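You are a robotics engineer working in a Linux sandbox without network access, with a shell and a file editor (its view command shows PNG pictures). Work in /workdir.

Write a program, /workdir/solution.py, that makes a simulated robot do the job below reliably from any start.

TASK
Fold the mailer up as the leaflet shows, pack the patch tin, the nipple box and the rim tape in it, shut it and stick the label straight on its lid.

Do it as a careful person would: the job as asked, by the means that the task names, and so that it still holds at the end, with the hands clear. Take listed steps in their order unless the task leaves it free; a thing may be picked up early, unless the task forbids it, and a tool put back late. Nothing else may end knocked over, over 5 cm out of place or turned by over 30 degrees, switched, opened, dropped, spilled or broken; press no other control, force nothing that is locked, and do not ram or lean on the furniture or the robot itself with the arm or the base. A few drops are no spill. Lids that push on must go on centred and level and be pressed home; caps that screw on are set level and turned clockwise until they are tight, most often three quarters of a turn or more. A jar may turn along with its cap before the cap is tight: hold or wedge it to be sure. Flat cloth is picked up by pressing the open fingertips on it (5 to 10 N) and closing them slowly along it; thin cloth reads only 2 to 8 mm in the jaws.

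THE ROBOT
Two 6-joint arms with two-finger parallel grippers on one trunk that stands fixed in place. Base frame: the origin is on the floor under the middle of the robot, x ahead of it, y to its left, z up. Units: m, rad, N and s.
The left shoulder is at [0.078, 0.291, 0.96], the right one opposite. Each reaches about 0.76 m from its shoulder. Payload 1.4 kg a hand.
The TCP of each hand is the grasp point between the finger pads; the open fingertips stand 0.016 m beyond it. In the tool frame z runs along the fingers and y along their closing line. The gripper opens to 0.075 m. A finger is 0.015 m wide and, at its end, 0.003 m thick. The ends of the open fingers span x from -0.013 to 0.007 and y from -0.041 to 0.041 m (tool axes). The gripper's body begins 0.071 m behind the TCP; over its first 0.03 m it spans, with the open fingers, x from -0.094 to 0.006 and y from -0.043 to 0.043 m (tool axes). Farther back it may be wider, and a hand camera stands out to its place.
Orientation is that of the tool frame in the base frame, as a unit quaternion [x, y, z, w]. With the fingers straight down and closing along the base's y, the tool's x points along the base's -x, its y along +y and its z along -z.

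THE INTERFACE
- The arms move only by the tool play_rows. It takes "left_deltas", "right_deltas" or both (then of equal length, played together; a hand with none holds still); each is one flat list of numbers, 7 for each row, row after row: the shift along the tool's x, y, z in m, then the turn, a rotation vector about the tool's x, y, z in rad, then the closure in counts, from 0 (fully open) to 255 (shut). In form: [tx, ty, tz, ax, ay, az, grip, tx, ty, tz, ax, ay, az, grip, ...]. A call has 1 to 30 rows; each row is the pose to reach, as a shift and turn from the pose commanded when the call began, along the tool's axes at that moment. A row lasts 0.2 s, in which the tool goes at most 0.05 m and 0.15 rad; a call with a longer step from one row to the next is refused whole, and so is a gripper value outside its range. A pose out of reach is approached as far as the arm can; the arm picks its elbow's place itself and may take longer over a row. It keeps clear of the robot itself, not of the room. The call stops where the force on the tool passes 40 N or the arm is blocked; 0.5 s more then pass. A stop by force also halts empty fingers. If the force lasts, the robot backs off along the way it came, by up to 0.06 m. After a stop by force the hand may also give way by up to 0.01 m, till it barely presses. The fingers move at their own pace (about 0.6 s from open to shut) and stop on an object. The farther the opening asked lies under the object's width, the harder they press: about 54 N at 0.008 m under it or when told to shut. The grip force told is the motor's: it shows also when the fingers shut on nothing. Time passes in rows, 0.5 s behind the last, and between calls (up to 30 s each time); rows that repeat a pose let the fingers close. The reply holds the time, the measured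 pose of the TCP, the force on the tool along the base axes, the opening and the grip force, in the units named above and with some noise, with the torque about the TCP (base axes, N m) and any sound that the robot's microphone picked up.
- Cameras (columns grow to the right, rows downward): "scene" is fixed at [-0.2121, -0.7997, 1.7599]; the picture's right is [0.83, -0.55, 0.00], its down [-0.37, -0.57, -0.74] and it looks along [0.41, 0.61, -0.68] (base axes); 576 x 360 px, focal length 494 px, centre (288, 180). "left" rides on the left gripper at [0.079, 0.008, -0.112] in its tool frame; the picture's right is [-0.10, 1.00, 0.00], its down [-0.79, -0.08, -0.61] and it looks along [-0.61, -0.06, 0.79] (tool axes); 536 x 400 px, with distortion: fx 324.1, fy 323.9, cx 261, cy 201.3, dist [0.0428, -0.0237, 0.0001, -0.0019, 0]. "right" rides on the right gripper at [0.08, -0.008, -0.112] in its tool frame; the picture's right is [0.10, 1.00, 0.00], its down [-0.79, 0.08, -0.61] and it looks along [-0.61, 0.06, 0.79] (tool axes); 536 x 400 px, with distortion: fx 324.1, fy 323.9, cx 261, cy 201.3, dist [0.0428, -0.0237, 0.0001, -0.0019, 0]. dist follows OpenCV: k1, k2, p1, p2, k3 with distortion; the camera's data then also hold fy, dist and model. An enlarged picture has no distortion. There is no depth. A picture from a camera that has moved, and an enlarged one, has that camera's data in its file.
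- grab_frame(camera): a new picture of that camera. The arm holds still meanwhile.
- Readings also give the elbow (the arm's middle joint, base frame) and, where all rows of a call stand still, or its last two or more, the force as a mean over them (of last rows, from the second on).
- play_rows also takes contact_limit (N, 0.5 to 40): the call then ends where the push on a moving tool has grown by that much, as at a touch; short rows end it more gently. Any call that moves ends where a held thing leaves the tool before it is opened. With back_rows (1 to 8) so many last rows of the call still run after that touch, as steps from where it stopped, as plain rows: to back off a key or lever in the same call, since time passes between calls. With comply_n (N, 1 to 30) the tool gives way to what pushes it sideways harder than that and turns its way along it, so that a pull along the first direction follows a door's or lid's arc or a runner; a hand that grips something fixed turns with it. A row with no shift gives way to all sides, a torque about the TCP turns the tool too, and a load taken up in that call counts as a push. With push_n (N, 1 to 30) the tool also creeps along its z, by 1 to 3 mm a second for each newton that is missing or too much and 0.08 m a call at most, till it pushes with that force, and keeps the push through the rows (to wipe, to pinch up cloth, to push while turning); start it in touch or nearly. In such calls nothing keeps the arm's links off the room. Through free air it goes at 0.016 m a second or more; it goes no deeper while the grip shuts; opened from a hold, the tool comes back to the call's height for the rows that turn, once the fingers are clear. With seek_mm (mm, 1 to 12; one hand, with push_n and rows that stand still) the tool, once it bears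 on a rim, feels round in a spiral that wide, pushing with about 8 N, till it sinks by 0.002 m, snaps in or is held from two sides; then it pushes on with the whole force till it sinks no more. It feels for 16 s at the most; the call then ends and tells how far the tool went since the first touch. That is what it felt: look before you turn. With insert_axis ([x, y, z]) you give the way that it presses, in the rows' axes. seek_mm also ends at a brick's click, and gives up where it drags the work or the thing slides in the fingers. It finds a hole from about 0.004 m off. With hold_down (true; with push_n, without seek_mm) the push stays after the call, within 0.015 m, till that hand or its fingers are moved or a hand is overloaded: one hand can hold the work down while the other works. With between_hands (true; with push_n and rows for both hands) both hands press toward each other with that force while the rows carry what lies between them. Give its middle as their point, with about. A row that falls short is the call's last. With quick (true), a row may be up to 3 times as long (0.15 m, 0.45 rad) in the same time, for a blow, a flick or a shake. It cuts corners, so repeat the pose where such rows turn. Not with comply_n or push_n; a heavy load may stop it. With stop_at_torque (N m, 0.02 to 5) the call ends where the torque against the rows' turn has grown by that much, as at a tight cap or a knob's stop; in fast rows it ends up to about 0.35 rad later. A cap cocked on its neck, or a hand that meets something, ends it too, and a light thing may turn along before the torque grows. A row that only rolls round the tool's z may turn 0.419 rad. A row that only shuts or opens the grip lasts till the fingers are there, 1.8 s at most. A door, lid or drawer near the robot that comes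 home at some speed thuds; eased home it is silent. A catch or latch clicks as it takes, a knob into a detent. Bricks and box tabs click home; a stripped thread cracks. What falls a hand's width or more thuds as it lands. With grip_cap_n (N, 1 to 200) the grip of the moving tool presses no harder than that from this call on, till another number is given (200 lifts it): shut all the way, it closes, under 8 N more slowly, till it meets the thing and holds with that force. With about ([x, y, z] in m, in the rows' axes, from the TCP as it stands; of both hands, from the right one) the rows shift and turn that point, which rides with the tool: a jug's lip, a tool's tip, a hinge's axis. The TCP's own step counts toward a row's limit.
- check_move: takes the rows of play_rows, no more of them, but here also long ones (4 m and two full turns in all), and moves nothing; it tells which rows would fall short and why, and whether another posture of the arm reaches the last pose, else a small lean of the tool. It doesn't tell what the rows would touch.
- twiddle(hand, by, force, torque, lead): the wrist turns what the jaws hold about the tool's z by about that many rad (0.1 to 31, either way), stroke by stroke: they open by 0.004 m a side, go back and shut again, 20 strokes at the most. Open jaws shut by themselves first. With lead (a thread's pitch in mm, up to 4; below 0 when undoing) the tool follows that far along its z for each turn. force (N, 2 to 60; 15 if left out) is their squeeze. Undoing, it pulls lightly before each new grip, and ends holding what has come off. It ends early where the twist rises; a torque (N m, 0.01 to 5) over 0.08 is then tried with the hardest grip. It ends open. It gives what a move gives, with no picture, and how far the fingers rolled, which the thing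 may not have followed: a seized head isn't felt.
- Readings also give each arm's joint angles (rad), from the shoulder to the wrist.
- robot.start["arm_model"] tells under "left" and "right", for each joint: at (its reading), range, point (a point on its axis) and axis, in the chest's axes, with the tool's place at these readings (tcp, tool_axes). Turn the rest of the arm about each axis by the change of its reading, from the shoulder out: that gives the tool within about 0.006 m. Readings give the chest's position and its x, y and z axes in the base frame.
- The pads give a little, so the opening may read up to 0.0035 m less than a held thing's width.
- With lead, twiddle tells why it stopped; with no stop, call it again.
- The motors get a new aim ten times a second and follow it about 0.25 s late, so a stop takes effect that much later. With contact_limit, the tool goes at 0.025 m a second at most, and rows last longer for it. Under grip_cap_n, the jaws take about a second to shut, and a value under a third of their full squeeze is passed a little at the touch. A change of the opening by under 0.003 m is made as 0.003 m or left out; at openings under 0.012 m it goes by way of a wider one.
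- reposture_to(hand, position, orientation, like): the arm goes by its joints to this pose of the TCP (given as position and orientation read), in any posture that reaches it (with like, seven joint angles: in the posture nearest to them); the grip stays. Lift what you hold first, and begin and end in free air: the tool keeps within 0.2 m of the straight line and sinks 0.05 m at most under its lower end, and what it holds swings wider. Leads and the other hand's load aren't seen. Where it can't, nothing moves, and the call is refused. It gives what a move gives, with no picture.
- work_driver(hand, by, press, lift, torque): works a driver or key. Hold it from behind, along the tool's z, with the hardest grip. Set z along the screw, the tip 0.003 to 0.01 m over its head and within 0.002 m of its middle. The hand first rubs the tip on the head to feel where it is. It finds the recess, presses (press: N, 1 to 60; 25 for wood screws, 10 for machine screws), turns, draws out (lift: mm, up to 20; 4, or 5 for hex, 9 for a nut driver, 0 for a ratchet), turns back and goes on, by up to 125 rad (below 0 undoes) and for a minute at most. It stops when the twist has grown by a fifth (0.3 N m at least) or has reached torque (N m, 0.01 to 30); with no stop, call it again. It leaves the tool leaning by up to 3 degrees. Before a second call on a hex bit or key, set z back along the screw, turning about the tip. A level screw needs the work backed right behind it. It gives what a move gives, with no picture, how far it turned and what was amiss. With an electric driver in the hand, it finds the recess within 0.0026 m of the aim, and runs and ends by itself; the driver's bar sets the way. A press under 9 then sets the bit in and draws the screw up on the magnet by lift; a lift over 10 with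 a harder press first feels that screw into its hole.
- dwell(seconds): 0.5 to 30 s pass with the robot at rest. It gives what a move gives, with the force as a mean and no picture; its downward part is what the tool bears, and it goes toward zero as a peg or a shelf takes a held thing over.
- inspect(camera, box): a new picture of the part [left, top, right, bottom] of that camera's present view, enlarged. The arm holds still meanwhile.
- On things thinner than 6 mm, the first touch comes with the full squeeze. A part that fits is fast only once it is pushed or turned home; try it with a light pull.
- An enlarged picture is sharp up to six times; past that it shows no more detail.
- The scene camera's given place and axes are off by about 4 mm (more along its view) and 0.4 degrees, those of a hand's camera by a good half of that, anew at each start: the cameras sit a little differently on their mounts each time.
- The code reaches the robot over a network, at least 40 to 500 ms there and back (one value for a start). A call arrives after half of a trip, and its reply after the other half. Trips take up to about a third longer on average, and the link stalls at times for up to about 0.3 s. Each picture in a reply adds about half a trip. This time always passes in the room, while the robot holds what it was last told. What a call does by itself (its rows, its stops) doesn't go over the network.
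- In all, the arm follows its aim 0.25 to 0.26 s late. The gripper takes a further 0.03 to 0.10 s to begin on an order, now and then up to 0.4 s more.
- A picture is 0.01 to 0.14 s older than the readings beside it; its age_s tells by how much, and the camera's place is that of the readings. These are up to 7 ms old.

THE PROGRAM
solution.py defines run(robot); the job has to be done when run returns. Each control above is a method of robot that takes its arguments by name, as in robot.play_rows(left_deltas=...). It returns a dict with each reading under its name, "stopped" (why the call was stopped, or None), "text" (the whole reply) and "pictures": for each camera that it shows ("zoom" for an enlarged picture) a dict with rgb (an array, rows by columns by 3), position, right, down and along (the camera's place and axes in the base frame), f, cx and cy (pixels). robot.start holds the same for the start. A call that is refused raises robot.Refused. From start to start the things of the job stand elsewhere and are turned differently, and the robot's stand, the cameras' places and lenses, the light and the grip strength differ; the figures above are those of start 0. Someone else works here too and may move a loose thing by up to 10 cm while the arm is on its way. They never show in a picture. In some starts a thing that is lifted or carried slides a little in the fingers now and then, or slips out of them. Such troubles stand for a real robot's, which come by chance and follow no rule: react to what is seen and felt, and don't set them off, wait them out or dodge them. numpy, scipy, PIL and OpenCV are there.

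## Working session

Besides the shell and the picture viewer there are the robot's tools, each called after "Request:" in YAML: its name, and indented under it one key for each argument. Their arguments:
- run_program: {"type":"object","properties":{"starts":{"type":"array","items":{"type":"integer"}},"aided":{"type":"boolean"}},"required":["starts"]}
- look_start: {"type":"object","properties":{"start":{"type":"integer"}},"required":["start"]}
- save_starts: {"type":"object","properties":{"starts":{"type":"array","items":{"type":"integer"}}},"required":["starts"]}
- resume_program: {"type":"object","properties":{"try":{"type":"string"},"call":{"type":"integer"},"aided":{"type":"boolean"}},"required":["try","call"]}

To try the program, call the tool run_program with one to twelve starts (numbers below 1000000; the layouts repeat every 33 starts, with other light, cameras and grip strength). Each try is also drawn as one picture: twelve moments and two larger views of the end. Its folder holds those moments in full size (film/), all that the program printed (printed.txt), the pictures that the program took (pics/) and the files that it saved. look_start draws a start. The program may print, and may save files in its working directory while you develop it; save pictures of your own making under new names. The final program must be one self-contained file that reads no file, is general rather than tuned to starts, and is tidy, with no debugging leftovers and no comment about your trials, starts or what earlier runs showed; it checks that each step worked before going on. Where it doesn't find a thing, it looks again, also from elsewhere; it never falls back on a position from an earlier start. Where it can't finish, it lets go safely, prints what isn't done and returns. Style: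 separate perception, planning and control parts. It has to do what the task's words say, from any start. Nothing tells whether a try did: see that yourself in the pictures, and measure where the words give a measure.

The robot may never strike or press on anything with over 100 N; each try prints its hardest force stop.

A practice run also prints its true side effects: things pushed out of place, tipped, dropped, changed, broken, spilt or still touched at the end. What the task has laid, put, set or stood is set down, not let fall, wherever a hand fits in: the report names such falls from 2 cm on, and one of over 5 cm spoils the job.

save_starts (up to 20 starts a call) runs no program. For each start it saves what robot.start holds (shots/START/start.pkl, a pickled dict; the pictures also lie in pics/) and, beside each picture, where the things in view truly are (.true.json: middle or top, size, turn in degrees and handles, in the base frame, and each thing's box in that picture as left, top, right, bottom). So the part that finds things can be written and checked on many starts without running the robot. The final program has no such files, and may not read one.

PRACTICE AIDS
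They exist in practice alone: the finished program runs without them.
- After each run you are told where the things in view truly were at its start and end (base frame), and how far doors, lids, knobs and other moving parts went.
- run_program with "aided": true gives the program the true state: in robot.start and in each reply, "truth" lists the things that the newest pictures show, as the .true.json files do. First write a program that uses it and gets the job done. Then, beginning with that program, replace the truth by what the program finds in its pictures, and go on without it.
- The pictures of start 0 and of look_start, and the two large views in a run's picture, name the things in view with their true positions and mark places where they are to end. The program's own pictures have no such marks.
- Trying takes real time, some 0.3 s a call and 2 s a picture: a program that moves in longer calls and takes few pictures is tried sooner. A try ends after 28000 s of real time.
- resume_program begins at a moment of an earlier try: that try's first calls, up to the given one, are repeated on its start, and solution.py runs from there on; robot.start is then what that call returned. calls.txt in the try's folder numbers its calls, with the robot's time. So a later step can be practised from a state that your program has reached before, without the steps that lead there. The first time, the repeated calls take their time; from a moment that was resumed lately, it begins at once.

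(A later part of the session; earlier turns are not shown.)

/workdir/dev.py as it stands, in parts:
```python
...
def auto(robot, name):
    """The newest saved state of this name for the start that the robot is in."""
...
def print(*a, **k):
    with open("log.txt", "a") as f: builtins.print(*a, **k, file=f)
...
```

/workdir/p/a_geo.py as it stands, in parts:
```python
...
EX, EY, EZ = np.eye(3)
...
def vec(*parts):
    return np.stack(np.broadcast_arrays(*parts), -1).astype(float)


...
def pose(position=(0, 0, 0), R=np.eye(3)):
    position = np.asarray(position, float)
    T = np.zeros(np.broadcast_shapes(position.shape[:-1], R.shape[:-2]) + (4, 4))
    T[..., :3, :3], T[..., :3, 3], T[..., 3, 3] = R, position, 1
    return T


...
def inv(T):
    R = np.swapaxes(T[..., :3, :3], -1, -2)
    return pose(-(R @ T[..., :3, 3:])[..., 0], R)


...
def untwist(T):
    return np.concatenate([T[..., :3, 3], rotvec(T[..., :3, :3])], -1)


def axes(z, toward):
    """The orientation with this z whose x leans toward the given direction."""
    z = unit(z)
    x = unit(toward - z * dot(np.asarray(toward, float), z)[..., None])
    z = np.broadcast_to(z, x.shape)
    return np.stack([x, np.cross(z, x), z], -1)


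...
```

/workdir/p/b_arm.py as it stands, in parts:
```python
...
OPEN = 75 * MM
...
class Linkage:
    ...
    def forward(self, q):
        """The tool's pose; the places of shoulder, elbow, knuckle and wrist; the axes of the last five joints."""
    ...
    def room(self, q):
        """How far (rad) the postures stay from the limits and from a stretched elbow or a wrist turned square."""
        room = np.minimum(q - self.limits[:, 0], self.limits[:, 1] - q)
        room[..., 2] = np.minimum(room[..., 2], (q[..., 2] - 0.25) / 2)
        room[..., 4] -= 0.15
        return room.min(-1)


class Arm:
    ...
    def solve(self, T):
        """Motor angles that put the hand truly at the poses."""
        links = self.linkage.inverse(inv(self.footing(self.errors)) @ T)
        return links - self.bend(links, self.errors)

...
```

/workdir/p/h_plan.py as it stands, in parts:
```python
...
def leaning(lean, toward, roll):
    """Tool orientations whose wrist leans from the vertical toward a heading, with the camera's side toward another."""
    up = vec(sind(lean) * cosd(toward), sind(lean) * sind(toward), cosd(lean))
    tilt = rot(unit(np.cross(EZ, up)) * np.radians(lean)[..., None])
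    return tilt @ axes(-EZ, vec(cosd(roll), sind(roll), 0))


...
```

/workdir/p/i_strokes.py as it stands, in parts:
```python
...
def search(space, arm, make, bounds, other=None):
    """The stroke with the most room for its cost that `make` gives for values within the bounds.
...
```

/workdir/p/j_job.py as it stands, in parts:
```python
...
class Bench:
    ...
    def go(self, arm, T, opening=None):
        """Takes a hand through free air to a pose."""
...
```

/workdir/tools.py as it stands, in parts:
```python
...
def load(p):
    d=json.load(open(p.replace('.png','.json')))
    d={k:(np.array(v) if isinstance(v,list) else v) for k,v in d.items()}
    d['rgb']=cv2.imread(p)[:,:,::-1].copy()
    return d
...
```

```bash
cd /workdir && cat p/j_job.py p/k_fold.py p/l_steps.py dev.py x/g1.py x/g2.py b.sh lg.sh t_c.py off.py
```

```text
# ---------------------------------------------------------------- the job

TABLE = 0.73


class Bench:
    """What is known of the bench, and the moves and looks that all steps share."""

    def __init__(self, robot):
        self.rig = Rig(robot)
        self.eyes = Eyes(self.rig)
        self.space = Space(TABLE)
        self.planner = Planner(self.space, self.rig.arms)
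        self.mailer = self.holder = None

    def others(self, arm):
        other = self.rig.other(arm)
        return arm_points(other, other.aim_q, other.opening)

    def obstacles(self):
        return np.vstack([self.space.fixed()] + ([self.mailer.points()] if self.mailer else []))

    def go(self, arm, T, opening=None):
        """Takes a hand through free air to a pose."""
        for wanted in (0.012, 0.02, 0.03):
            way = self.space.route(arm, arm.solve(T), max(arm.opening, opening or 0), self.obstacles(), self.others(arm), wanted)
            stopped = self.rig.swing(arm, way, opening)
            if not stopped:
                return
        raise Trouble(f"the {arm.side} hand was stopped on its way: {stopped}")

    def rest(self, arm):
        """Takes a hand out of the way; once the mailer is known, to where the hand sees it."""
        eye = self.eyes.wide.T[:3, 3]
        T = watch_pose(self.space, arm, eye, self.mailer) if self.mailer else rest_pose(arm, eye, self.middle())
        distance, angle = gap(arm.aim, T)
        if distance > 0.03 or angle > 0.1:
            self.go(arm, T)

    def look(self, *worked):
        """Measures the mailer anew; `worked` are the creases that were bent since the last look."""
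        for arm in sorted(self.rig.arms, key=lambda arm: arm.aim[2, 3]):
            self.rest(arm)
        self.views = [self.eyes.scene(self.mailer.points(), 0.03)] + [self.eyes.hand(arm) for arm in self.rig.arms]
        self.track = Track(self.mailer, self.views, worked)
        self.mailer = self.track.mailer

    def middle(self):
        """Points all over the part of the table that both hands reach."""
        return grid(np.linspace(0.22, 0.72, 9), np.linspace(-0.3, 0.35, 11), [self.space.table]).T

    def survey(self):
        """Finds the blank and, from how the cameras see it, the errors of both arms and of the scene camera."""
        rig, eyes = self.rig, self.eyes
        for arm in sorted(rig.arms, key=lambda arm: -arm.sign * arm.aim[1, 3]):
            self.rest(arm)
        blank = Mailer(find_blank(eyes.scene(self.middle(), 0.04), self.space.table)[0][1])
        wide = eyes.scene(blank.points(), 0.04)
        blank = Fit(blank, [wide], doubts(0.03, 4), (25, 16, 10, 6, 4, 3, 2, 2)).mailer
        sightings, tips, fingertips = {arm: [] for arm in rig.arms}, {arm: [] for arm in rig.arms}, {}
        for arm in rig.arms:
            for T in survey_poses(self.space, arm, blank.T, self.others(arm), 7):
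                self.go(arm, T, OPEN)
                view = eyes.hand(arm)
                seen = sight_blank(view, blank, len(sightings[arm]) < 3)
                tips[arm].append(sight_fingertips(view, arm.mount))
                fingertips[arm] = np.ma.median(np.ma.masked_invalid(tips[arm]), 0).filled(np.nan)
                if seen:
                    sightings[arm].append((view, *seen))
                    blank.T, self.misfit = adjust(rig.arms, sightings, fingertips, blank.T)
            self.rest(arm)
        self.debug = sightings, tips
        fit = Fit(blank, [wide], doubts(), (20, 14, 9, 6, 4, 3, 2, 2))
        eyes.scene_error = wide.T @ twist(fit.cameras[0]) @ inv(wide.T) @ eyes.scene_error
        eyes.scene_doubt = np.r_[[0.0003] * 3, [0.0003] * 3]
        self.mailer, self.space.front = blank, blank.points()[:, 0].min()



class Hands(Bench):
    """The ways to move and bend the card."""

    def planned(self, plan, wish=(0.34, 0.03, -90)):
        """What the plan gives for the mailer where it lies, or else after it was moved to a better place."""
        for _ in range(4):
            stroke = plan(self.mailer)
            if stroke:
                return stroke
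            self.relocate(plan, np.array(wish))
        raise Trouble("the hands find no room for the work")

    def relocate(self, plan, wish):
        """Slides the mailer to a place near the wished one where the plan has room to spare."""
        mailer, planner, slide = self.mailer, self.planner, Slide(self.mailer, self.space)
        how, work = (planner.carry, partial(self.lead, linger=0)) if mailer["front"] > 60 else (planner.shove, self.shove)
        places = slide.places(wish)
        for need, count in ((0.009, 25), (0.006, 60), (0.004, 120)):
            planner.need = need
            stroke = first(plan(mailer.bent({}, slide.poses(goal))) and how(mailer, slide.way(goal)) for goal in places[:count])
            planner.need = 0.004
            if stroke:
                return work(stroke)
        raise Trouble("there is no place on the table where the hands reach the work")

    def shove(self, stroke):
        """Presses on the flat card and drags it along."""
        rig, arm, down = self.rig, stroke.arm, stroke["down"]
        tell("shove", stroke)
        drag = 6 * unit(np.gradient(place(down, TIP), axis=0) * [1, 1, 0]) * np.linspace(0.5, 1, len(down))[:, None]
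        self.reach(stroke)
        rig.move(arm, down[0], arm.pushing(down[0], -8 * EZ), speed=0.04)
        rig.move(arm, arm.pushing(down, drag - 8 * EZ), speed=0.06, spin=0.3)
        self.mailer = stroke.shapes[-1]
        rig.move(arm, arm.at, shift(z=0.05) @ down[-1])
        self.look()

    def reach(self, stroke):
        """Takes the hand to where the stroke begins; an idle hand that is in its way goes to rest first."""
        arm, T = stroke.arm, stroke.poses
        if self.holder is None and self.space.arm_margin(arm, arm.solve(T), T, max(stroke.openings), self.others(arm)).min() < 0.03:
            self.rest(self.rig.other(arm))
        self.go(arm, T[0], stroke.openings[0])

    @contextlib.contextmanager
    def held(self, hold, force=12):
        """One hand presses the mailer on the table while the other works."""
        rig, arm, T = self.rig, hold.arm, hold["down"][0]
        tell("hold", hold)
        self.reach(hold)
        rig.move(arm, T, arm.pushing(T, -force * EZ), speed=0.04)
        self.holder = arm
        try:
            yield
        finally:
            self.holder = None
            rig.move(arm, T, hold["in"])

    def pinch(self, stroke):
        """Raises a lying panel: it is squeezed between its edge and its crease, and the hand rolls over."""
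        rig, arm, roll, span = self.rig, stroke.arm, stroke["roll"], stroke.opening("in")
        tell("pinch", stroke)
        pivot = min(span / 2 * EY, -span / 2 * EY, key=lambda side: place(roll[-1], side)[2])
        pressed = arm.pushing(roll, -11 * EZ, TIP + pivot * np.r_[0.5, np.ones(len(roll) - 1)][:, None])
        self.reach(stroke)
        rig.move(arm, shift(z=0.004) @ stroke["down"][0], speed=0.05)
        rig.trim(arm, shift(z=0.004) @ stroke["down"][0])
        rig.move(arm, arm.pushing(stroke["down"], -4 * EZ), pressed[0], speed=0.03)
        rig.grip(arm, 0, grip_cap_n=8)
        if not rig.move(arm, pressed[1:], spin=0.4):
            state(self, arm, "rolled")
            rig.wait(2)
            rig.move(arm, roll[-1])
        rig.grip(arm, span)
        rig.move(arm, shift(z=0.04) @ arm.aim)
        self.mailer = self.mailer.bent({stroke.panel: sprung(stroke.shapes[-1][stroke.panel])})
        self.look(stroke.panel)

    def sweep(self, stroke, force=5, linger=6):
        """Pushes a panel over with the shut fingers while the other hand holds the mailer."""
        rig, arm, there = self.rig, stroke.arm, stroke["there"]
        tell("sweep", stroke)
        push = np.array([shape.frame(stroke.panel)[:3, 1] for shape in stroke.shapes[-len(there):]])
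        with self.held(stroke.hold):
            self.reach(stroke)
            rig.trim(arm, stroke["in"][0], 0.002)
            rig.move(arm, stroke["under"], there[0], speed=0.04)
            rig.move(arm, arm.pushing(there, push * force * np.linspace(0.2, 1, len(there))[:, None]), speed=0.06)
            state(self, arm, "swept"); shot(self, "swept")
            rig.wait(linger)
            back = there[:len(there) * 2 // 5:-1]
            rig.move(arm, back, speed=0.1)
            rig.move(arm, back[-1] @ shift(z=-0.07), speed=0.1)
        self.mailer = self.mailer.bent({stroke.panel: sprung(stroke.shapes[-1][stroke.panel])})
        self.look(stroke.panel)

    def lead(self, stroke, linger=6):
        """Takes a panel by its faces, leads it along the stroke and lets it go."""
        rig, arm = self.rig, stroke.arm
        tell("lead", stroke)
        self.reach(stroke)
        rig.trim(arm, stroke["in"][0], 0.002)
        rig.move(arm, stroke["over"], speed=0.04)
        rig.move(arm, stroke["there"][0], opening=0, grip_cap_n=30, speed=0.03)
        rig.move(arm, stroke["there"], speed=0.07, spin=0.5)
        rig.trim(arm, stroke["there"][-1], 0.003)
        state(self, arm, "led"); shot(self, "led")
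        if linger:
            rig.wait(linger)
            rig.move(arm, stroke["back"], speed=0.1)
        rig.grip(arm, stroke.opening("open"))
        rig.move(arm, stroke["out"])
        self.mailer = stroke.shapes[-1]
        self.look(*lineage(stroke.panel))


class Folder(Hands):
    """Folds the mailer up, step by step as the leaflet shows."""

    def until(self, what, done, work, tries=3):
        for _ in range(tries):
            if done():
                return
            work()
        if not done():
            raise Trouble(what)

    def raise_front(self):
        planner, wish = self.planner, (0.38, 0.02, -90)
        self.until("the front wall does not come off the table", lambda: self.mailer["front"] > 13,
                   lambda: self.pinch(self.planned(planner.front_start, wish)))
        self.until("the front wall does not stay up", lambda: self.mailer["front"] > 70,
                   lambda: self.sweep(self.planned(planner.front_sweep, wish)))

    def raise_back(self):
        planner, wish = self.planner, (0.33, 0.03, -90)

        def ear():
            return max(BACK_EARS, key=lambda name: self.mailer[name])

        def lift(mailer):
            return planner.back_lift(mailer, ear())

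        self.until("no back ear comes off the table", lambda: self.mailer[ear()] > 13 or self.mailer["back"] > 20,
                   lambda: self.pinch(self.planned(planner.back_start, wish)))
        self.until("the back wall does not rise", lambda: self.mailer["back"] > 36, lambda: self.lead(self.planned(lift, wish)), 4)
        self.until("the back wall does not stay up", lambda: self.mailer["back"] > 70,
                   lambda: self.lead(self.planned(lambda mailer: planner.back_fold(mailer, ear()), wish)))

    def turn_ears_in(self):
        for ear in BACK_EARS + FRONT_EARS:
            self.until("an ear does not stay in", lambda: self.mailer[ear] > 62,
                       lambda: self.sweep(self.planned(lambda mailer: self.planner.ear_sweep(mailer, ear, 138), (0.35, 0.02, -90)), 3, 2))

import pickle, time
np.set_printoptions(precision=1, suppress=True, linewidth=200)
exec(open('/workdir/truth.py').read())
class Spy:
    def __init__(self, robot):
        self._r = robot; self.start = robot.start; self.Refused = robot.Refused; self.n = 0; self.truth = {}; self.last = []; self.t = 0
        self._note(robot.start)
    def _note(self, r):
        if r.get("pictures") and r.get("truth") is not None:
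            self.last = r["truth"]
            for t in self.last: self.truth[t["name"]] = t
        self.t = r.get("time", self.t)
    def __getattr__(self, name):
        def call(**kw):
            r = getattr(self._r, name)(**kw); self.n += 1; self._note(r)
            if r.get("stopped") and name != "check_move": print(f"  [{self.n}] stopped:", r["stopped"])
            if name in ("play_rows", "reposture_to", "dwell"):
                for l in r["text"].split("\n"):
                    if not l.startswith(("left_", "right_", "time:", "chest ", "left joints allow", "right joints allow", "stopped", "stops so far")): print(f"  [{self.n}] TEXT", l[:300])
            return r
        return call
def freeze(o, seen=None):
    seen = {} if seen is None else seen
    if id(o) in seen: return ("@", id(o))
    if isinstance(o, Spy) or type(o).__name__ == "Dummy": return ("robot",)
    if type(o).__name__ in globals() and hasattr(o, "__dict__") and not isinstance(o, type):
        seen[id(o)] = o
        return ("obj", id(o), type(o).__name__, freeze(o.__dict__, seen))
    if isinstance(o, dict): return ("dict", [(freeze(k, seen), freeze(v, seen)) for k, v in o.items()])
    if isinstance(o, (list, tuple)): return (type(o).__name__, [freeze(v, seen) for v in o])
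    return ("val", o)
def thaw(f, robot, seen=None):
    seen = {} if seen is None else seen
    k = f[0]
    if k == "@": return seen[f[1]]
    if k == "robot": return robot
    if k == "val": return f[1]
    if k == "obj":
        cls = globals()["Job" if f[2] in ("Bench",) and "Job" in globals() else f[2]]
        o = seen[f[1]] = cls.__new__(cls); o.__dict__.update(thaw(f[3], robot, seen)); return o
    if k == "dict": return {thaw(a, robot, seen): thaw(b, robot, seen) for a, b in f[1]}
    return (list if k == "list" else tuple)(thaw(v, robot, seen) for v in f[1])
def save(b, name):
    pickle.dump((b.rig.robot.n, freeze(b)), open(name + ".pkl", "wb")); print("SAVED", name, "after call", b.rig.robot.n, "t=%.0f" % b.rig.robot.t)
def restore(robot, path):
    n, f = pickle.load(open(path if path[0] == "/" else "/workdir/runs/" + path, "rb")); robot.n = n
    return thaw(f, robot)
NSHOT = [0]
def shot(b, label, at=None, w=0.2, arm=None):
    """Picture for me; returns the true mailer."""
    NSHOT[0] += 1
    at = place(b.mailer.T, np.array([0, 0, 0.04]) if at is None else np.array(at) * MM)
    v = b.eyes.hand(arm) if arm else b.eyes.scene(at[None], w * 0.62)
    cv2.imwrite(f"s{NSHOT[0]:02d}_{label}.png", v.rgb[:, :, ::-1])
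    t = true_mailer(b.rig.robot.last, b.mailer)
    listed = {crease_of(x["name"]) for x in b.rig.robot.last if "now" in x}
    print(f"  [{b.rig.robot.n}] {label}: true", " ".join(f"{tag(c)}={t[c]:.0f}" for c in CREASES if c in listed and abs(t[c]) > 2), show(t, 999))
    return t
def state(b, arm, label="", point=TIP):
    Mi = inv(b.mailer.T); tip = lambda T: place(Mi @ T, point) * 1e3
    print(f"  [{b.rig.robot.n}] {label} {arm.side[0]} tip", tip(arm.at), "aim-at", tip(arm.aim) - tip(arm.at), "F", Mi[:3, :3] @ arm.force, "w %.1f sq %.0f" % (arm.width * 1e3, arm.squeeze))
def pack_view(v):
    d = dict(v.__dict__); d.pop("tan"); d["rgb"] = cv2.imencode(".png", v.rgb)[1]; d["hidden"] = cv2.imencode(".png", v.hidden)[1]; return d
def unpack_view(d):
    v = View.__new__(View); v.__dict__.update(d); v.rgb = cv2.imdecode(d["rgb"], 1); v.hidden = cv2.imdecode(d["hidden"], 0)
    v.tan = cv2.GaussianBlur(v.rgb[..., 0].astype(np.float32) - v.rgb[..., 2], (0, 0), 0.7); return v
class Job(Folder):
    def look(self, *worked):
        spy, guess = self.rig.robot, self.mailer; spy.truth = {}
        super().look(*worked); NSHOT[0] += 1
        cv2.imwrite(f"s{NSHOT[0]:02d}_look.png", self.views[0].rgb[:, :, ::-1])
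        true = {crease_of(x["name"]): x["now"] for x in spy.truth.values() if "now" in x and x["name"].startswith("mailer")}
        pickle.dump(([pack_view(v) for v in self.views], guess.__dict__, self.mailer.__dict__, true, worked), open(f"s{NSHOT[0]:02d}_look.look", "wb"))
        wrong = {c: v for c, v in true.items() if abs(v - self.mailer[c]) > 4}
        print(f"[{spy.n}] t={spy.t:.0f} s{NSHOT[0]}:", show(self.mailer, 3), "%.2f" % self.track.share(PANELS), "WRONG " + " ".join(f"{tag(c)}={v:.0f}" for c, v in wrong.items()) if wrong else "")
        if AID: self.mailer = self.mailer.bent(true)
        self.views = self.track = None
AID = True
def begin(robot):
    b = Job(Spy(robot)); b.survey(); b.debug = None
    tr = b.rig.robot.start["truth"]; P = [t for t in tr if t["name"] == "mailer"][0]["centre"]
    b.start_no = min(range(33), key=lambda n: norm(np.subtract([t for t in layout(n) if t["name"] == "mailer"][0]["centre"], P)))
    b.space.things = true_points(layout(b.start_no)); print("layout", b.start_no, "misfit %.2f" % b.misfit)
    return b
def auto(robot, name):
    """The newest saved state of this name for the start that the robot is in."""
    import glob
    robot = Spy(robot); eye = np.array(robot.start["pictures"]["zoom"]["position"])
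    for p in sorted(glob.glob(f"/workdir/runs/*/{name}.pkl"), reverse=True):
        b = restore(robot, p)
        if norm(b.eyes.wide.T[:3, 3] - eye) < 1e-3:
            b.start_no = int(p.split("start")[1].split("/")[0]); print("from", p)
            b.planner, b.holder = Planner(b.space, b.rig.arms), None
            if not hasattr(b.space, "front"): b.space.front = getattr(b, "front", None) or b.mailer.points()[:, 0].min()
            return b
def layout(n):
    import json
    out = {}
    for c in ("scene", "left", "right"):
        d = json.load(open(f"/workdir/shots/{n % 33}/pics/000_{c}.true.json"))
        for t in (d if isinstance(d, list) else d["things"]): out[t["name"]] = t
    return list(out.values())
def keep(b, name):
    b.eyes.scene(b.mailer.points()); save(b, name)
def desc(s): return '%s %s %s room %.0f' % (s.arm.side, tag(s.panel), [round(v, 3) if abs(v) < 1 else round(v) for v in s.x.tolist()], s.room * 1e3)
def tell(what, s): print(what, desc(s), show(s.shapes[s.stages.index("back") if "back" in s.stages else -1]) if what in ("shove", "lead") else "")
import builtins, traceback
def print(*a, **k):
    with open("log.txt", "a") as f: builtins.print(*a, **k, file=f)
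def guarded(f):
    def run(robot):
        t0 = time.time()
        try: f(robot)
        except Exception as e: print(traceback.format_exc()[-900:]); builtins.print("FAILED", repr(e))
        builtins.print("real %.0f s, cpu %.0f s" % (time.time() - t0, time.process_time()))
    return run

@guarded
def run(robot):
    b = begin(robot); b.look(); keep(b, "cal")
    b.raise_front(); keep(b, "front")
    b.raise_back(); keep(b, "walls")
    b.turn_ears_in(); keep(b, "ears")

@guarded
def run(robot):
    b = auto(robot, "front"); rig = b.rig; P = b.planner; L, R = rig.arms; rnd = np.random.default_rng(1)
    for arm in rig.arms: b.rest(arm)
    data = []
    for k in range(8):
        A, B = (L, R) if k % 2 else (R, L)
        b.rest(B)
        while True:
            T = pose(vec(rnd.uniform(0.25, 0.42), rnd.uniform(-0.1, 0.12) * A.sign, rnd.uniform(0.87, 0.92)), leaning(rnd.uniform(0, 35), rnd.uniform(0, 360), rnd.uniform(0, 360)))
            if b.space.margin(A, T, OPEN, b.obstacles(), other=b.others(A)) > 0.02 and b.space.arm_margin(A, A.solve(T), T, OPEN, b.others(A)) > 0.07: break
        try: b.go(A, T, OPEN)
        except Trouble: pass
        n = 0; others = arm_points(A, A.q, OPEN)
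        while n < 30:
            T = pose(vec(rnd.uniform(0.2, 0.45), rnd.uniform(-0.2, 0.1) * B.sign, rnd.uniform(0.76, 0.95)), leaning(rnd.uniform(0, 45), rnd.uniform(0, 360), rnd.uniform(0, 360)))
            q = np.linspace(B.aim_q, B.solve(T), 31)[1:]
            if B.linkage.room(q).min() < 0.05 or b.space.own_margin(B, q, B.true(q), OPEN).min() < 0.005: continue
            d = b.space.arm_margin(B, q, B.true(q), OPEN, others)
            if d.min() > 0.0: continue
            lo, hi = max(0, np.argmax(d < 0.07) - 1), np.argmax(d < 0.0)
            q = np.linspace(q[lo], q[hi], 30); n += 1
            steps = untwist(inv(B.linkage.forward(B.aim_q)[0]) @ B.linkage.forward(q)[0])
            try: r = rig.robot.check_move(**{B.side + "_deltas": np.c_[steps, np.full(30, 255 * (1 - B.opening / OPEN))].ravel().tolist()})
            except rig.robot.Refused as e: print("refused", e); continue
            data.append((B.side, q, B.opening, A.q, r["text"]))
        pickle.dump(data, open('meet.dat', 'wb')); b.rest(A)
    pickle.dump(data, open("meet.dat", "wb")); print(data[0][-1])
#!/bin/bash
cd /workdir; cat p/[a-y]_*.py dev.py "$@" > solution.py; python3 -m py_compile solution.py
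#!/bin/bash
# lg.sh run start [filter]
for s in $2; do echo "== $1 start $s"; grep -v '^  File\|^    \|^Traceback\|^$' runs/$1_start$s/log.txt | grep -E "${3:-.}" | cut -c1-${4:-170}; done
exec(open('/workdir/off.py').read())
b=restore(Dummy(),'028_start3/placed.pkl'); L,R=b.rig.arms; b.space.things={}
for a in (L,R): a.aim_q=a.solve(pose([0.22,0.42*a.sign,0.99],axes(-EZ,-EX)))
def M(x,y,yaw,ang={}): return Mailer(shift(x,y,0.7315)@turn(EZ,yaw-90.)).bent(ang)
POSES=[(0.36,0,0),(0.38,0,0),(0.33,0.05,-12),(0.36,0.09,3),(0.37,0.05,6),(0.35,0.04,-9)]
def why(options,arms=None,top=2):
    for arm in arms or (L,R):
        res=[]
        for st in options:
            tot=np.ones(len(st.stations[0][1])); parts=[]
            for stage,T,op,sh in st.stations:
                q=arm.solve(T); card=sh.parted(st.touched)[1]; card=card[card[:,2]>0.735]
                p=np.stack([arm.linkage.room(q)*0.12,b.space.own_margin(arm,q,T,op),b.space.arm_margin(arm,q,T,op,card),b.space.arm_margin(arm,q,T,op,sh.parted(st.touched)[0],False)]); parts.append(p)
            parts=np.array(parts); tot=parts.min((0,1))
            for i in np.argsort(-tot)[:top]: res.append((tot[i],st,i,parts[:,:,i]))
        for t,st,i,p in sorted(res,key=lambda r:-r[0])[:top]:
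            k,j=np.unravel_index(p.argmin(),p.shape); q=arm.solve(st.stations[k][1][i]); lim=np.minimum(q-arm.linkage.limits[:,0],arm.linkage.limits[:,1]-q); lim[2]=min(lim[2],(q[2]-.25)/2); lim[4]-=.15
            print('    ',arm.side,tag(st.touched[0]),(np.array([g[i] for g in st.grips])).round() if hasattr(st,'grips') else i,'%.0f'%(t*1e3),['joint%d'%lim.argmin(),'table/stand','card','touched'][j],'at',st.stations[k][0],show(st.stations[k][3])[12:], '| mins',(p.min(0)*1e3).round())
b.planner=PL=Planner(b.space,b.rig.arms); b.space.front=0.2
def say(f,*a):
    t0=time.time(); s=f(*a)
    print('  ',desc(s) if s else 'none','| '+desc(s.hold) if s and s.hold else '','%.1fs'%(time.time()-t0)); return s
def near(st,i,arm):
    for stage,T,op,sh in st.stations:
        best=(9,)
        for n in PANELS:
            if n in st.touched: continue
            P=sh.parted([n])[0]; P=P[P[:,2]>0.735]
            if not len(P): continue
            l=apply(inv(T[i]),P); d=np.minimum(body_distance(l,op),finger_distance(l,op)); k=d.argmin()
            if d[k]<best[0]: best=(d[k],tag(n),(l[k]*1e3).round(),(place(inv(sh.T),P[k])*1e3).round())
        print(stage,'%.0f'%(best[0]*1e3),best[1:],'tip',(place(inv(sh.T)@T[i],TIP)*1e3).round())
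import glob, pickle, sys, time, json
for f in sorted(glob.glob("/workdir/p/[a-y]_*.py")): exec(open(f).read())
np.set_printoptions(precision=3, suppress=True, linewidth=200)
class Dummy:
    def __init__(s, n=3): s.start = pickle.load(open(f'/workdir/shots/{n}/start.pkl', 'rb')); s.n = 0
exec(open('/workdir/dev.py').read()); del print; np.set_printoptions(precision=3)
import tools
def pic(p): return View(tools.load(p))
def truth_of(n):
    out={}
    for c in ('scene','left','right'):
        d=json.load(open(f'/workdir/shots/{n}/pics/000_{c}.true.json'))
        for t in (d if isinstance(d,list) else d['things']): out[t['name']]=t
    return list(out.values())
```

```bash
cd /workdir && ./lg.sh 039 "4 23" '' 200 | tail -70; ls runs/039_start23 runs/039_start4 | head -80
```

```text
== 039 start 4
layout 4 misfit 1.06
[39] t=70 s1: at 345.5,94.2,-32.2  0.87 
SAVED cal after call 40 t=70
pinch right front [-0.035, 0.013, -0.237] room 16 
  [47] rolled r tip [ 36.6 -78.4  27.9] aim-at [  1.3  14.7 -25.6] F [ 1.8 -1.3 12.9] w 67.2 sq 11
[55] t=100 s2: at 345.3,94.1,-32.2 front=26 0.85 
sweep left front [0.049, -3, -23, -138, 0.0, 25, 0.0] room 16 
hold right base [0.064, 0.102, 171, 32, -0.556] room 16 
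  [58] TEXT left hand out of reach, approached as far as the arm can: row 6 (row 6: the arm would meet the robot's body; short by 0.021 m and 0.052 rad)
  [62] swept l tip [-52.2 -19.   36.2] aim-at [ 3.5 20.8 -6.6] F [ 0.9 -3.8 12.3] w 0.0 sq 46
  [63] swept: true front=140 feL=-5 at 334.8,95.5,-32.1 
[72] t=138 s4: at 346.0,93.8,-32.4 front=82 0.83 
SAVED front after call 73 t=138
lead left front [0.245, 22, 0.026] room 22 at 345.0,70.0,4.0 front=83 lid=1 feR=-1 feL=-1 tL=1
  [77] led l tip [97.6 -7.6 51.4] aim-at [ 1.6 -0.2  0.7] F [-1.  -0.5 -0.5] w 2.7 sq 31
  [78] led: true front=83 at 335.4,71.2,4.3 
[84] t=159 s6: at 346.4,69.7,4.1 front=81 0.81 
pinch left beL [-0.012, -6, -0.745] room 16 
  [90] rolled l tip [-105.2   75.8   19.1] aim-at [ 15.    1.7 -19.8] F [ 1.6 -0.6 17. ] w 46.1 sq 6
[98] t=188 s7: at 345.7,70.7,3.8 front=81 beL=15 0.82 
lead left beL [0.649, 6, -0.621] room 9 at 345.7,70.7,3.8 front=83 back=70 flap=-2 feR=-1 beR=1 feL=-1 beL=55 wL=-1
  [103] led l tip [-101.    49.7   53.8] aim-at [-0.7  1.2  1.1] F [-1.   0.3  2.3] w 2.4 sq 31
  [104] led: true front=83 back=67 beL=52 at 337.6,66.2,6.9 
[112] t=217 s9: at 347.7,63.8,6.3 front=81 back=31 flap=-4 beL=28 0.71 
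lead left beL [0.681, 25, -0.714] room 7 at 347.7,63.8,6.3 front=83 back=92 lid=2 flap=-4 feR=-1 beR=2 wR=1 feL=-1 beL=35 wL=-2
  [118] led l tip [-106.6   37.5   47.1] aim-at [-3.3  2.4 -2.5] F [-1.2  0.2  4.1] w 2.6 sq 31
  [119] led: true front=82 back=89 beL=35 at 335.3,58.8,6.2 
[128] t=247 s11: at 347.0,59.7,5.4 front=80 back=43 beL=28 0.72 
lead left beL [0.733, 44, 0.445] room 5 at 347.0,59.7,5.4 front=80 back=146 flap=1 feR=-1 wR=2 feL=-1 beL=-20
  [129] TEXT left hand out of reach, approached as far as the arm can: row 2 (row 2: the arm would meet the robot's body; short by 0.006 m and 0.105 rad)
  [130] TEXT left hand out of reach, approached as far as the arm can: row 1 (row 1: the arm would meet the robot's body; short by 0.009 m and 0.14 rad)
  [131] TEXT left hand out of reach, approached as far as the arm can: row 1 (row 1: the arm would meet the robot's body; short by 0.009 m and 0.14 rad)
<run_path>.Trouble: the left hand was stopped on its way: out of reach
== 039 start 23
layout 23 misfit 1.30
[39] t=64 s1: at 496.3,-56.0,-46.8  0.87 
SAVED cal after call 40 t=64
pinch right front [-0.063, -5, -0.607] room 16 
  [48] rolled r tip [ 67.  -78.1  26.4] aim-at [  0.2  13.3 -21.4] F [ 1.7 -1.7 13.4] w 68.1 sq 9
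[56] t=93 s2: at 495.9,-55.6,-47.0 front=26 0.88 
sweep left front [-0.043, 25, -35, -59, 0.0, -0.298, 0.0] room 21 
hold right base [0.043, 0.101, 136, 7, -0.254] room 17 
  [62] swept l tip [ 43.  -21.2  29.7] aim-at [ 4.   8.5 -4. ] F [ 1.9 -7.1 11.5] w 0.0 sq 38
  [63] swept: true front=139 feR=-4 at 488.7,-52.1,-46.7 
[72] t=130 s4: at 496.2,-55.6,-47.0 front=81 0.83 
SAVED front after call 73 t=130
lead left front [0.745, 12, 0.01] room 22 at 345.0,10.0,0.0 front=83 flap=-1 feR=-1 feL=-1 beL=1 tL=1 iL=-3
  [79] led l tip [  88.9 -218.    50.6] aim-at [ 0.4 -2.6  0. ] F [ 0.3 -3.5  1.5] w 2.7 sq 31
  [80] led: true front=82 at 336.8,12.7,0.0 
  [84] TEXT right hand out of reach, approached as far as the arm can: row 5 (row 5: the arm would meet the robot's body; short by 0.023 m and 0.017 rad)
  [85] TEXT right hand out of reach, approached as far as the arm can: row 1 (row 1: the arm would meet the robot's body; short by 0.024 m and 0.017 rad)
  [86] TEXT right hand out of reach, approached as far as the arm can: row 1 (row 1: the arm would meet the robot's body; short by 0.025 m and 0.017 rad)
<lambda>
<run_path>.Trouble: the right hand was stopped on its way: out of reach
runs/039_start23:
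cal.pkl
calls.txt
film
film.png
front.pkl
log.txt
pics
printed.txt
s01_look.look
s01_look.png
s02_look.look
s02_look.png
s03_swept.png
s04_look.look
s04_look.png
s05_led.png
solution.py

runs/039_start4:
cal.pkl
calls.txt
film
film.png
front.pkl
log.txt
pics
printed.txt
s01_look.look
s01_look.png
s02_look.look
s02_look.png
s03_swept.png
s04_look.look
s04_look.png
s05_led.png
s06_look.look
s06_look.png
s07_look.look
s07_look.png
s08_led.png
s09_look.look
s09_look.png
s10_led.png
s11_look.look
s11_look.png
solution.py
```

```bash
cd /workdir && ./lg.sh 039 "15" '' 220 | tail -52; ls runs/039_start15; cat sv.py
```

```text
[83] t=152 s6: at 330.1,8.1,-4.0 front=84 feR=-8 feL=-8 0.91 
pinch right beR [0.001, 16, 0.062] room 16 
  [88] rolled r tip [99.  82.4  8.5] aim-at [-6.8 -1.5 -9.2] F [ 6.1 -3.5  4.3] w 18.3 sq 0
[96] t=181 s7: at 329.9,5.5,-4.2 front=84 feR=-8 feL=-8 0.89 
pinch left beL [-0.012, -10, -0.936] room 15 
  [101] rolled l tip [-105.3   72.2   19.1] aim-at [ 13.7   1.2 -20.2] F [-0.2 -1.  14.3] w 46.4 sq 12
[109] t=209 s8: at 329.8,5.5,-4.3 front=84 feR=-9 feL=-8 beL=21 0.90 
lead left beL [0.677, 15, -0.408] room 10 at 329.8,5.5,-4.3 front=84 back=80 flap=-1 feR=-8 wR=-1 feL=-8 beL=55
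  [114] led l tip [-100.4   41.    52.2] aim-at [-0.4  1.7  1. ] F [0.1 1.2 3.7] w 2.3 sq 30
  [115] led: true front=85 back=78 feL=-8 beL=49 at 334.4,-1.6,1.6 
[124] t=238 s10: at 330.0,-7.6,-0.3 front=83 back=36 lid=3 flap=-4 feR=-6 feL=-8 beL=26 0.77 
lead left beL [0.683, 26, -0.095] room 7 at 330.0,-7.6,-0.3 front=85 back=92 lid=3 flap=-4 feR=-8 beR=-1 wR=-1 tR=1 feL=-8 beL=55
  [128] led l tip [-102.2   30.2   44.6] aim-at [0.5 0.6 0.4] F [-0.2  0.6  4.2] w 2.3 sq 30
  [129] led: true front=85 back=90 feL=-8 beL=52 at 331.0,-8.9,2.4 
[137] t=265 s12: at 330.7,-19.1,3.9 front=83 back=43 flap=-4 feR=-6 feL=-8 beL=28 0.74 
lead left beL [0.702, 57, 0.272] room 11 at 330.7,-19.1,3.9 front=85 back=146 lid=2 flap=-4 feR=-8 beR=-1 wR=-2 tR=1 feL=-8 beL=-20
  [143] led l tip [-114.    29.7   32.4] aim-at [-8.6  2.6 -7.9] F [ 0.1 -2.1  1.5] w 2.3 sq 32
  [144] led: true front=84 back=143 feL=-8 beL=-19 at 326.2,-21.3,4.0 
[153] t=305 s14: at 330.9,-19.0,4.2 front=82 back=82 feR=-10 feL=-9 0.71 
SAVED walls after call 154 t=305
sweep left beL [-0.019, -46, 11, -92, 10, -44, 57] room 12 
hold right base [0.058, -0.029, 0.0, 11, 0.387] room 15 
  [159] swept l tip [-52.6  34.3  21.2] aim-at [0.9 2.4 2.5] F [-1.1 -0.1  2.4] w 0.0 sq 0
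  [160] swept: true front=84 back=70 feR=-8 feL=-8 beL=143 at 328.0,-18.6,4.1 
[169] t=337 s16: at 330.1,-19.4,4.0 front=82 back=70 feR=-9 beR=-4 feL=-9 beL=71 iL=3 0.73 WRONG beL=81
sweep right beR [0.019, 43, -31, -96, -20, -0.857, -28] room 16 
hold left base [-0.159, -0.002, 76, -0.278, 0.392] room 28 
  [172] stopped: stopped in row 12 (right hand): the force on the tool passed its limit at 47 N (the readings are from after the stop); the commanded pose is now the measured one
  [173] stopped: stopped in row 1 (right hand): the force on the tool passed its limit at 41 N (the readings are from after the stop); the commanded pose is now the measured one
  [176] stopped: stopped in row 4 (right hand): the force on the tool passed its limit at 40 N (the readings are from after the stop); the commanded pose is now the measured one
  [177] swept r tip [53.4 38.2 23.9] aim-at [-2.3  2.2  5. ] F [ 2.2 -1.9  1.3] w 0.0 sq 0
  [178] swept: true front=84 back=68 feR=-8 beR=132 feL=-8 beL=81 at 338.4,-18.2,7.5 
[187] t=376 s18: at 350.7,-20.2,11.0 front=81 back=69 feR=-7 beR=65 feL=-10 beL=78 0.70 
sweep left feL [0.019, -38, 4, -47, -14, -19, -83] room 7 
hold right base [0.092, -0.019, 2, 7, 0.904] room 18 
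  [195] swept l tip [-43.6 -31.   36.8] aim-at [-11.6  -4.  -18.6] F [ 0.8  0.  -2.6] w 0.0 sq 18
  [196] swept: true front=67 back=68 feR=-6 beR=68 feL=51 beL=81 at 346.0,-22.0,12.5 
[205] t=413 s20: at 347.7,-24.2,12.5 front=65 back=69 feR=-4 beR=66 beL=77 0.76 WRONG feL=51
sweep left feL [0.019, -35, -7, -135, -17, 8, -19] room 17 
hold right base [0.085, -0.031, 174, -6, -0.995] room 18 
  [212] swept l tip [-44.5 -33.8  43.8] aim-at [-11.4  -7.2 -18.8] F [-1.3  0.3  2.7] w 0.0 sq 17
  [213] swept: true front=59 back=68 feR=-6 beR=68 feL=132 beL=81 at 346.0,-22.0,12.5 
[222] t=441 s22: at 347.1,-24.1,12.6 front=57 back=69 feR=-4 beR=65 feL=77 beL=78 0.75 
sweep right feR [-0.019, 37, -20, -103, 20, -2, 13] room 14 
hold left base [-0.034, -0.0, 74, -7, -0.053] room 17 
  [225] stopped: stopped in row 10 (right hand): the force on the tool passed its limit at 53 N (the readings are from after the stop); the commanded pose is now the measured one
  [225] TEXT right hand out of reach, approached as far as the arm can: row 10 (row 10: the arm would meet the robot's body; short by 0.021 m and 0.105 rad)
  [226] stopped: stopped in row 2 (right hand): the force on the tool passed its limit at 47 N (the readings are from after the stop); the commanded pose is now the measured one
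  [226] TEXT right hand out of reach, approached as far as the arm can: row 2 (row 2: the arm would meet the robot's body; short by 0.015 m and 0.087 rad)
  [227] stopped: stopped in row 1 (right hand): the force on the tool passed its limit at 40 N (the readings are from after the stop); the commanded pose is now the measured one
  [227] TEXT right hand out of reach, approached as far as the arm can: row 1 (row 1: the arm would meet the robot's body; short by 0.02 m and 0.052 rad)
<run_path>.Trouble: the right hand was stopped on its way: stopped in row 1 (right hand): the force on the tool passed its limit at 40 N (the readings are from after the stop); the commanded pose is now the measured one
cal.pkl
calls.txt
film
film.png
front.pkl
log.txt
pics
printed.txt
s01_look.look
s01_look.png
s02_look.look
s02_look.png
s03_swept.png
s04_look.look
s04_look.png
s05_led.png
s06_look.look
s06_look.png
s07_look.look
s07_look.png
s08_look.look
s08_look.png
s09_led.png
s10_look.look
s10_look.png
s11_led.png
s12_look.look
s12_look.png
s13_led.png
s14_look.look
s14_look.png
s15_swept.png
s16_look.look
s16_look.png
s17_swept.png
s18_look.look
s18_look.png
s19_swept.png
s20_look.look
s20_look.png
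s21_swept.png
s22_look.look
s22_look.png
solution.py
walls.pkl
import sys,glob,os
from tools import *
run=sorted(glob.glob('runs/*'),key=lambda p:int(os.path.basename(p).split('_')[0]))[-1] if len(sys.argv)<2 or sys.argv[1]=='-' else sys.argv[1]
pats=sys.argv[2].split(',') if len(sys.argv)>2 else ['s*.png']
fs=[f for p in pats for f in sorted(glob.glob(run+'/'+p))]
fs=[f for f in fs if '/000_' not in f]
cols=int(sys.argv[3]) if len(sys.argv)>3 else 3
w=int(sys.argv[4]) if len(sys.argv)>4 else 480
grid(fs,'v/a.png',cols=cols,size=(w,int(w*0.66))); print(run,len(fs))
```

```bash
cd /workdir && python3 sv.py runs/039_start15 's15_swept.png,s17_swept.png,s19_swept.png,s21_swept.png' 2 576
```

```text
runs/039_start15 4
```

View /workdir/v/a.png

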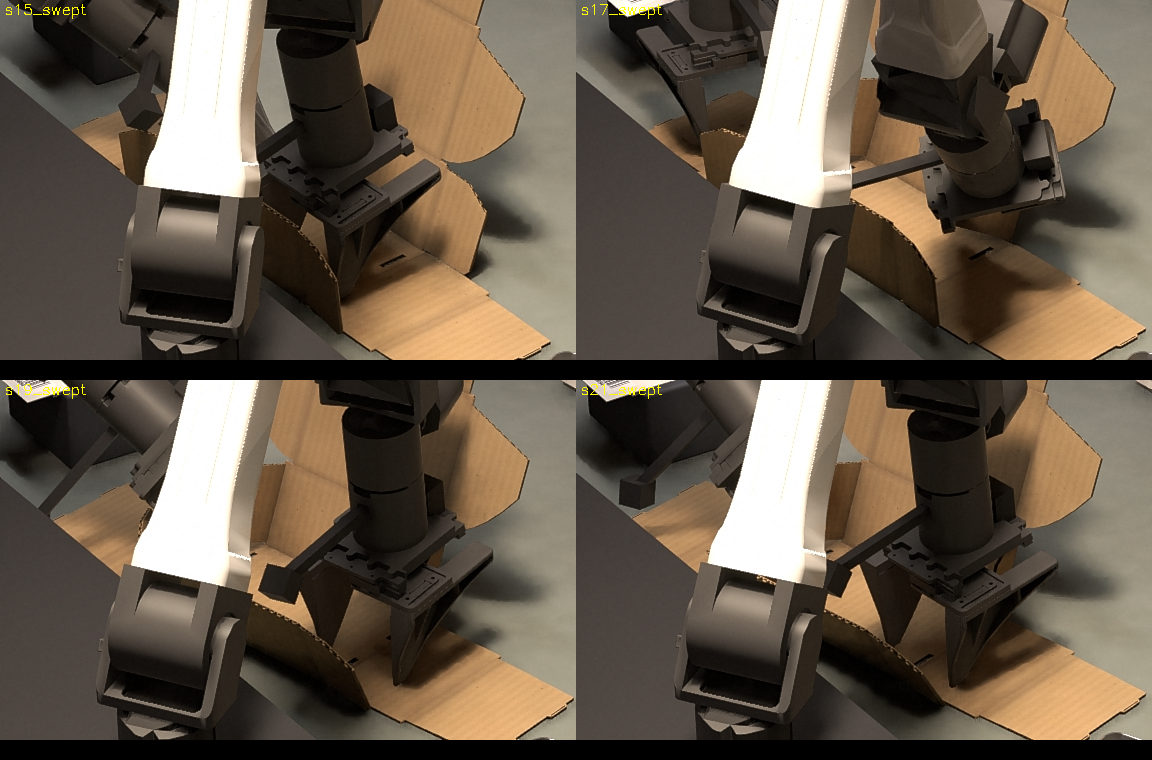

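```bash
cd /workdir && cat > x/g3.py <<'EOF'

import re
@guarded
def run(robot):
    b = auto(robot, "front"); rig = b.rig; L, R = rig.arms; rnd = np.random.default_rng(1)
    b.mailer, m = None, b.mailer
    for arm in rig.arms: b.go(arm, pose([0.3, 0.45 * arm.sign, 1.0], axes(-EZ, -EX)))
    data = []
    def ask(B, q):
        steps = untwist(inv(B.linkage.forward(B.aim_q)[0]) @ B.linkage.forward(q)[0])
        try: r = rig.robot.check_move(**{B.side + "_deltas": np.c_[steps, np.full(len(q), 255 * (1 - B.opening / OPEN))].ravel().tolist()})
        except rig.robot.Refused as e: return None, str(e)
        k = re.search(r"row (\d+)[^;]*?: ([a-z' ]+)", r["text"])
        return (int(k.group(1)) - 1, k.group(2)) if k else (None, r["text"])
    for B in (L, R):
        b.go(B, pose([0.36, 0.15 * B.sign, 0.98], axes(-EZ, -EX)))
        n = 0
        while n < 700:
            T = pose(vec(rnd.uniform(0.1, 0.36), rnd.uniform(-0.2, 0.55) * B.sign, rnd.uniform(0.76, 1.05)), leaning(rnd.uniform(0, 60), rnd.uniform(0, 360), rnd.uniform(0, 360)))
            q = np.linspace(B.aim_q, B.solve(T), 31)[1:]
            if B.linkage.room(q).min() < 0.03: continue
            k, why = ask(B, q); n += 1
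            if k is None: data.append((B.side, q[-1], None, why[:200])); continue
            if k < 2: continue
            q = np.linspace(q[k - 2], q[k], 30); k2, why2 = ask(B, q)
            if k2: data.append((B.side, q[k2 - 1], q[k2], why2))
        pickle.dump((data, [(a.linkage.__dict__) for a in rig.arms]), open('body.dat', 'wb'))
        b.go(B, pose([0.3, 0.45 * B.sign, 1.0], axes(-EZ, -EX)))
    from collections import Counter
    print(Counter((d[0], d[2] is None, d[3][:80]) for d in data).most_common(12))
EOF
./b.sh x/g3.py; python3 - <<'EOF'
import pickle
d=pickle.load(open(sorted(__import__('glob').glob('/workdir/runs/*/meet.dat'))[-1],'rb'))
for x in d[:3]: print(x[-1][:400])
EOF
```

```text
left hand would fall short: row 24, 25, 26, 27, 28, 29, 30 (row 24: the arm would meet the other arm; short by 0.005 m and 0.017 rad; no clear posture reaches the last pose from here; it does with the tool turned by [-0.192, 0.175, -0.035] rad about the base axes)
left hand would fall short: row 28, 29, 30 (row 28: the arm would meet the other arm; short by 0.005 m and 0.035 rad; no clear posture reaches the last pose from here; it does with the tool turned by [-0.122, -0.227, 0.052] rad about the base axes)
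every row is in reach
```

Request:
resume_program:
  try: "036_start6"
  call: 69
  aided: true

```text
start 6: the program ran to its end; ended at 290 s after 1732 calls; force stops 0; side effects: none; picture: runs/040_start6/film.png
truly, at the start (base frame, m): mailer middle [0.436, -0.002, 0.731], turned -57.0 degrees; patch tin middle [0.351, -0.472, 0.742], turned 160.0 degrees; mailer inside top [0.44, 0.001, 0.733], turned -57.0 degrees; nipple box middle [0.378, -0.405, 0.742], turned 151.0 degrees; rim tape middle [0.412, -0.339, 0.742], turned 156.0 degrees; label middle [0.45, 0.326, 0.805], turned -84.0 degrees; blue nipple driver middle [0.462, 0.49, 0.796], turned -90.0 degrees; rim plug middle [0.353, 0.476, 0.752], turned -90.0 degrees; rim plug middle [0.353, 0.512, 0.752], turned -90.0 degrees; driver holder middle [0.46, 0.49, 0.753], turned -90.0 degrees; rim plug middle [0.353, 0.548, 0.752], turned -90.0 degrees; label feeder middle [0.487, 0.33, 0.767], turned -84.0 degrees; plug rack middle [0.335, 0.53, 0.741], turned -90.0 degrees; rim plug middle [0.353, 0.584, 0.752], turned -90.0 degrees; spares tray middle [0.381, -0.404, 0.736], turned 156.0 degrees; front wheel middle [0.455, 0.745, 0.93], turned -90.0 degrees
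truly, at the end (base frame, m): mailer middle [0.436, -0.001, 0.732], turned -57.0 degrees; patch tin middle [0.351, -0.472, 0.742], turned 160.0 degrees; mailer inside top [0.44, 0.001, 0.733], turned -57.0 degrees; nipple box middle [0.378, -0.405, 0.742], turned 151.0 degrees; rim tape middle [0.412, -0.339, 0.742], turned 156.0 degrees; label middle [0.45, 0.326, 0.805], turned -84.0 degrees; spares tray middle [0.381, -0.404, 0.736], turned 156.0 degrees; label feeder middle [0.487, 0.33, 0.767], turned -84.0 degrees; mailer left inner wall middle [0.325, 0.17, 0.732], turned to -0.0 degrees (shut 90.0, open 0.0); mailer left wall top middle [0.347, 0.137, 0.732], turned to 0.0 degrees (shut 90.0, open 0.0); mailer right front ear middle [0.444, -0.127, 0.766], turned to -4.2 degrees (shut 90.0, open 0.0); mailer left back ear middle [0.453, 0.141, 0.732], turned to 0.0 degrees (shut 90.0, open 0.0); mailer left lid wing middle [0.534, 0.186, 0.732], turned to 0.0 degrees (shut 90.0, open 0.0); mailer left outer wall middle [0.368, 0.103, 0.732], turned to -0.0 degrees (shut 90.0, open 0.0)
truly, parts that move: mailer right front ear turns from 90 (shut) to 0 (open) degrees: -4.2 at the start, -4.2 to -4.2 on the way, -4.2 at the end; mailer right wall top turns from 90 (shut) to 0 (open) degrees: 0 at the start, 0 to 0 on the way, 0 at the end; mailer left front ear turns from 90 (shut) to 0 (open) degrees: -4.2 at the start, -4.2 to -4.2 on the way, -4.2 at the end; mailer right inner wall turns from 90 (shut) to 0 (open) degrees: -0 at the start, -0 to -0 on the way, -0 at the end; mailer right outer wall turns from 90 (shut) to 0 (open) degrees: 0 at the start, 0 to 0 on the way, 0 at the end; mailer left wall top turns from 90 (shut) to 0 (open) degrees: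 0 at the start, 0 to 0 on the way, 0 at the end; mailer front wall turns from 90 (shut) to 0 (open) degrees: 84.3 at the start, 84.3 to 84.3 on the way, 84.3 at the end; mailer left inner wall turns from 90 (shut) to 0 (open) degrees: -0 at the start, -0 to -0 on the way, -0 at the end
real 266 s, cpu 5 s
```

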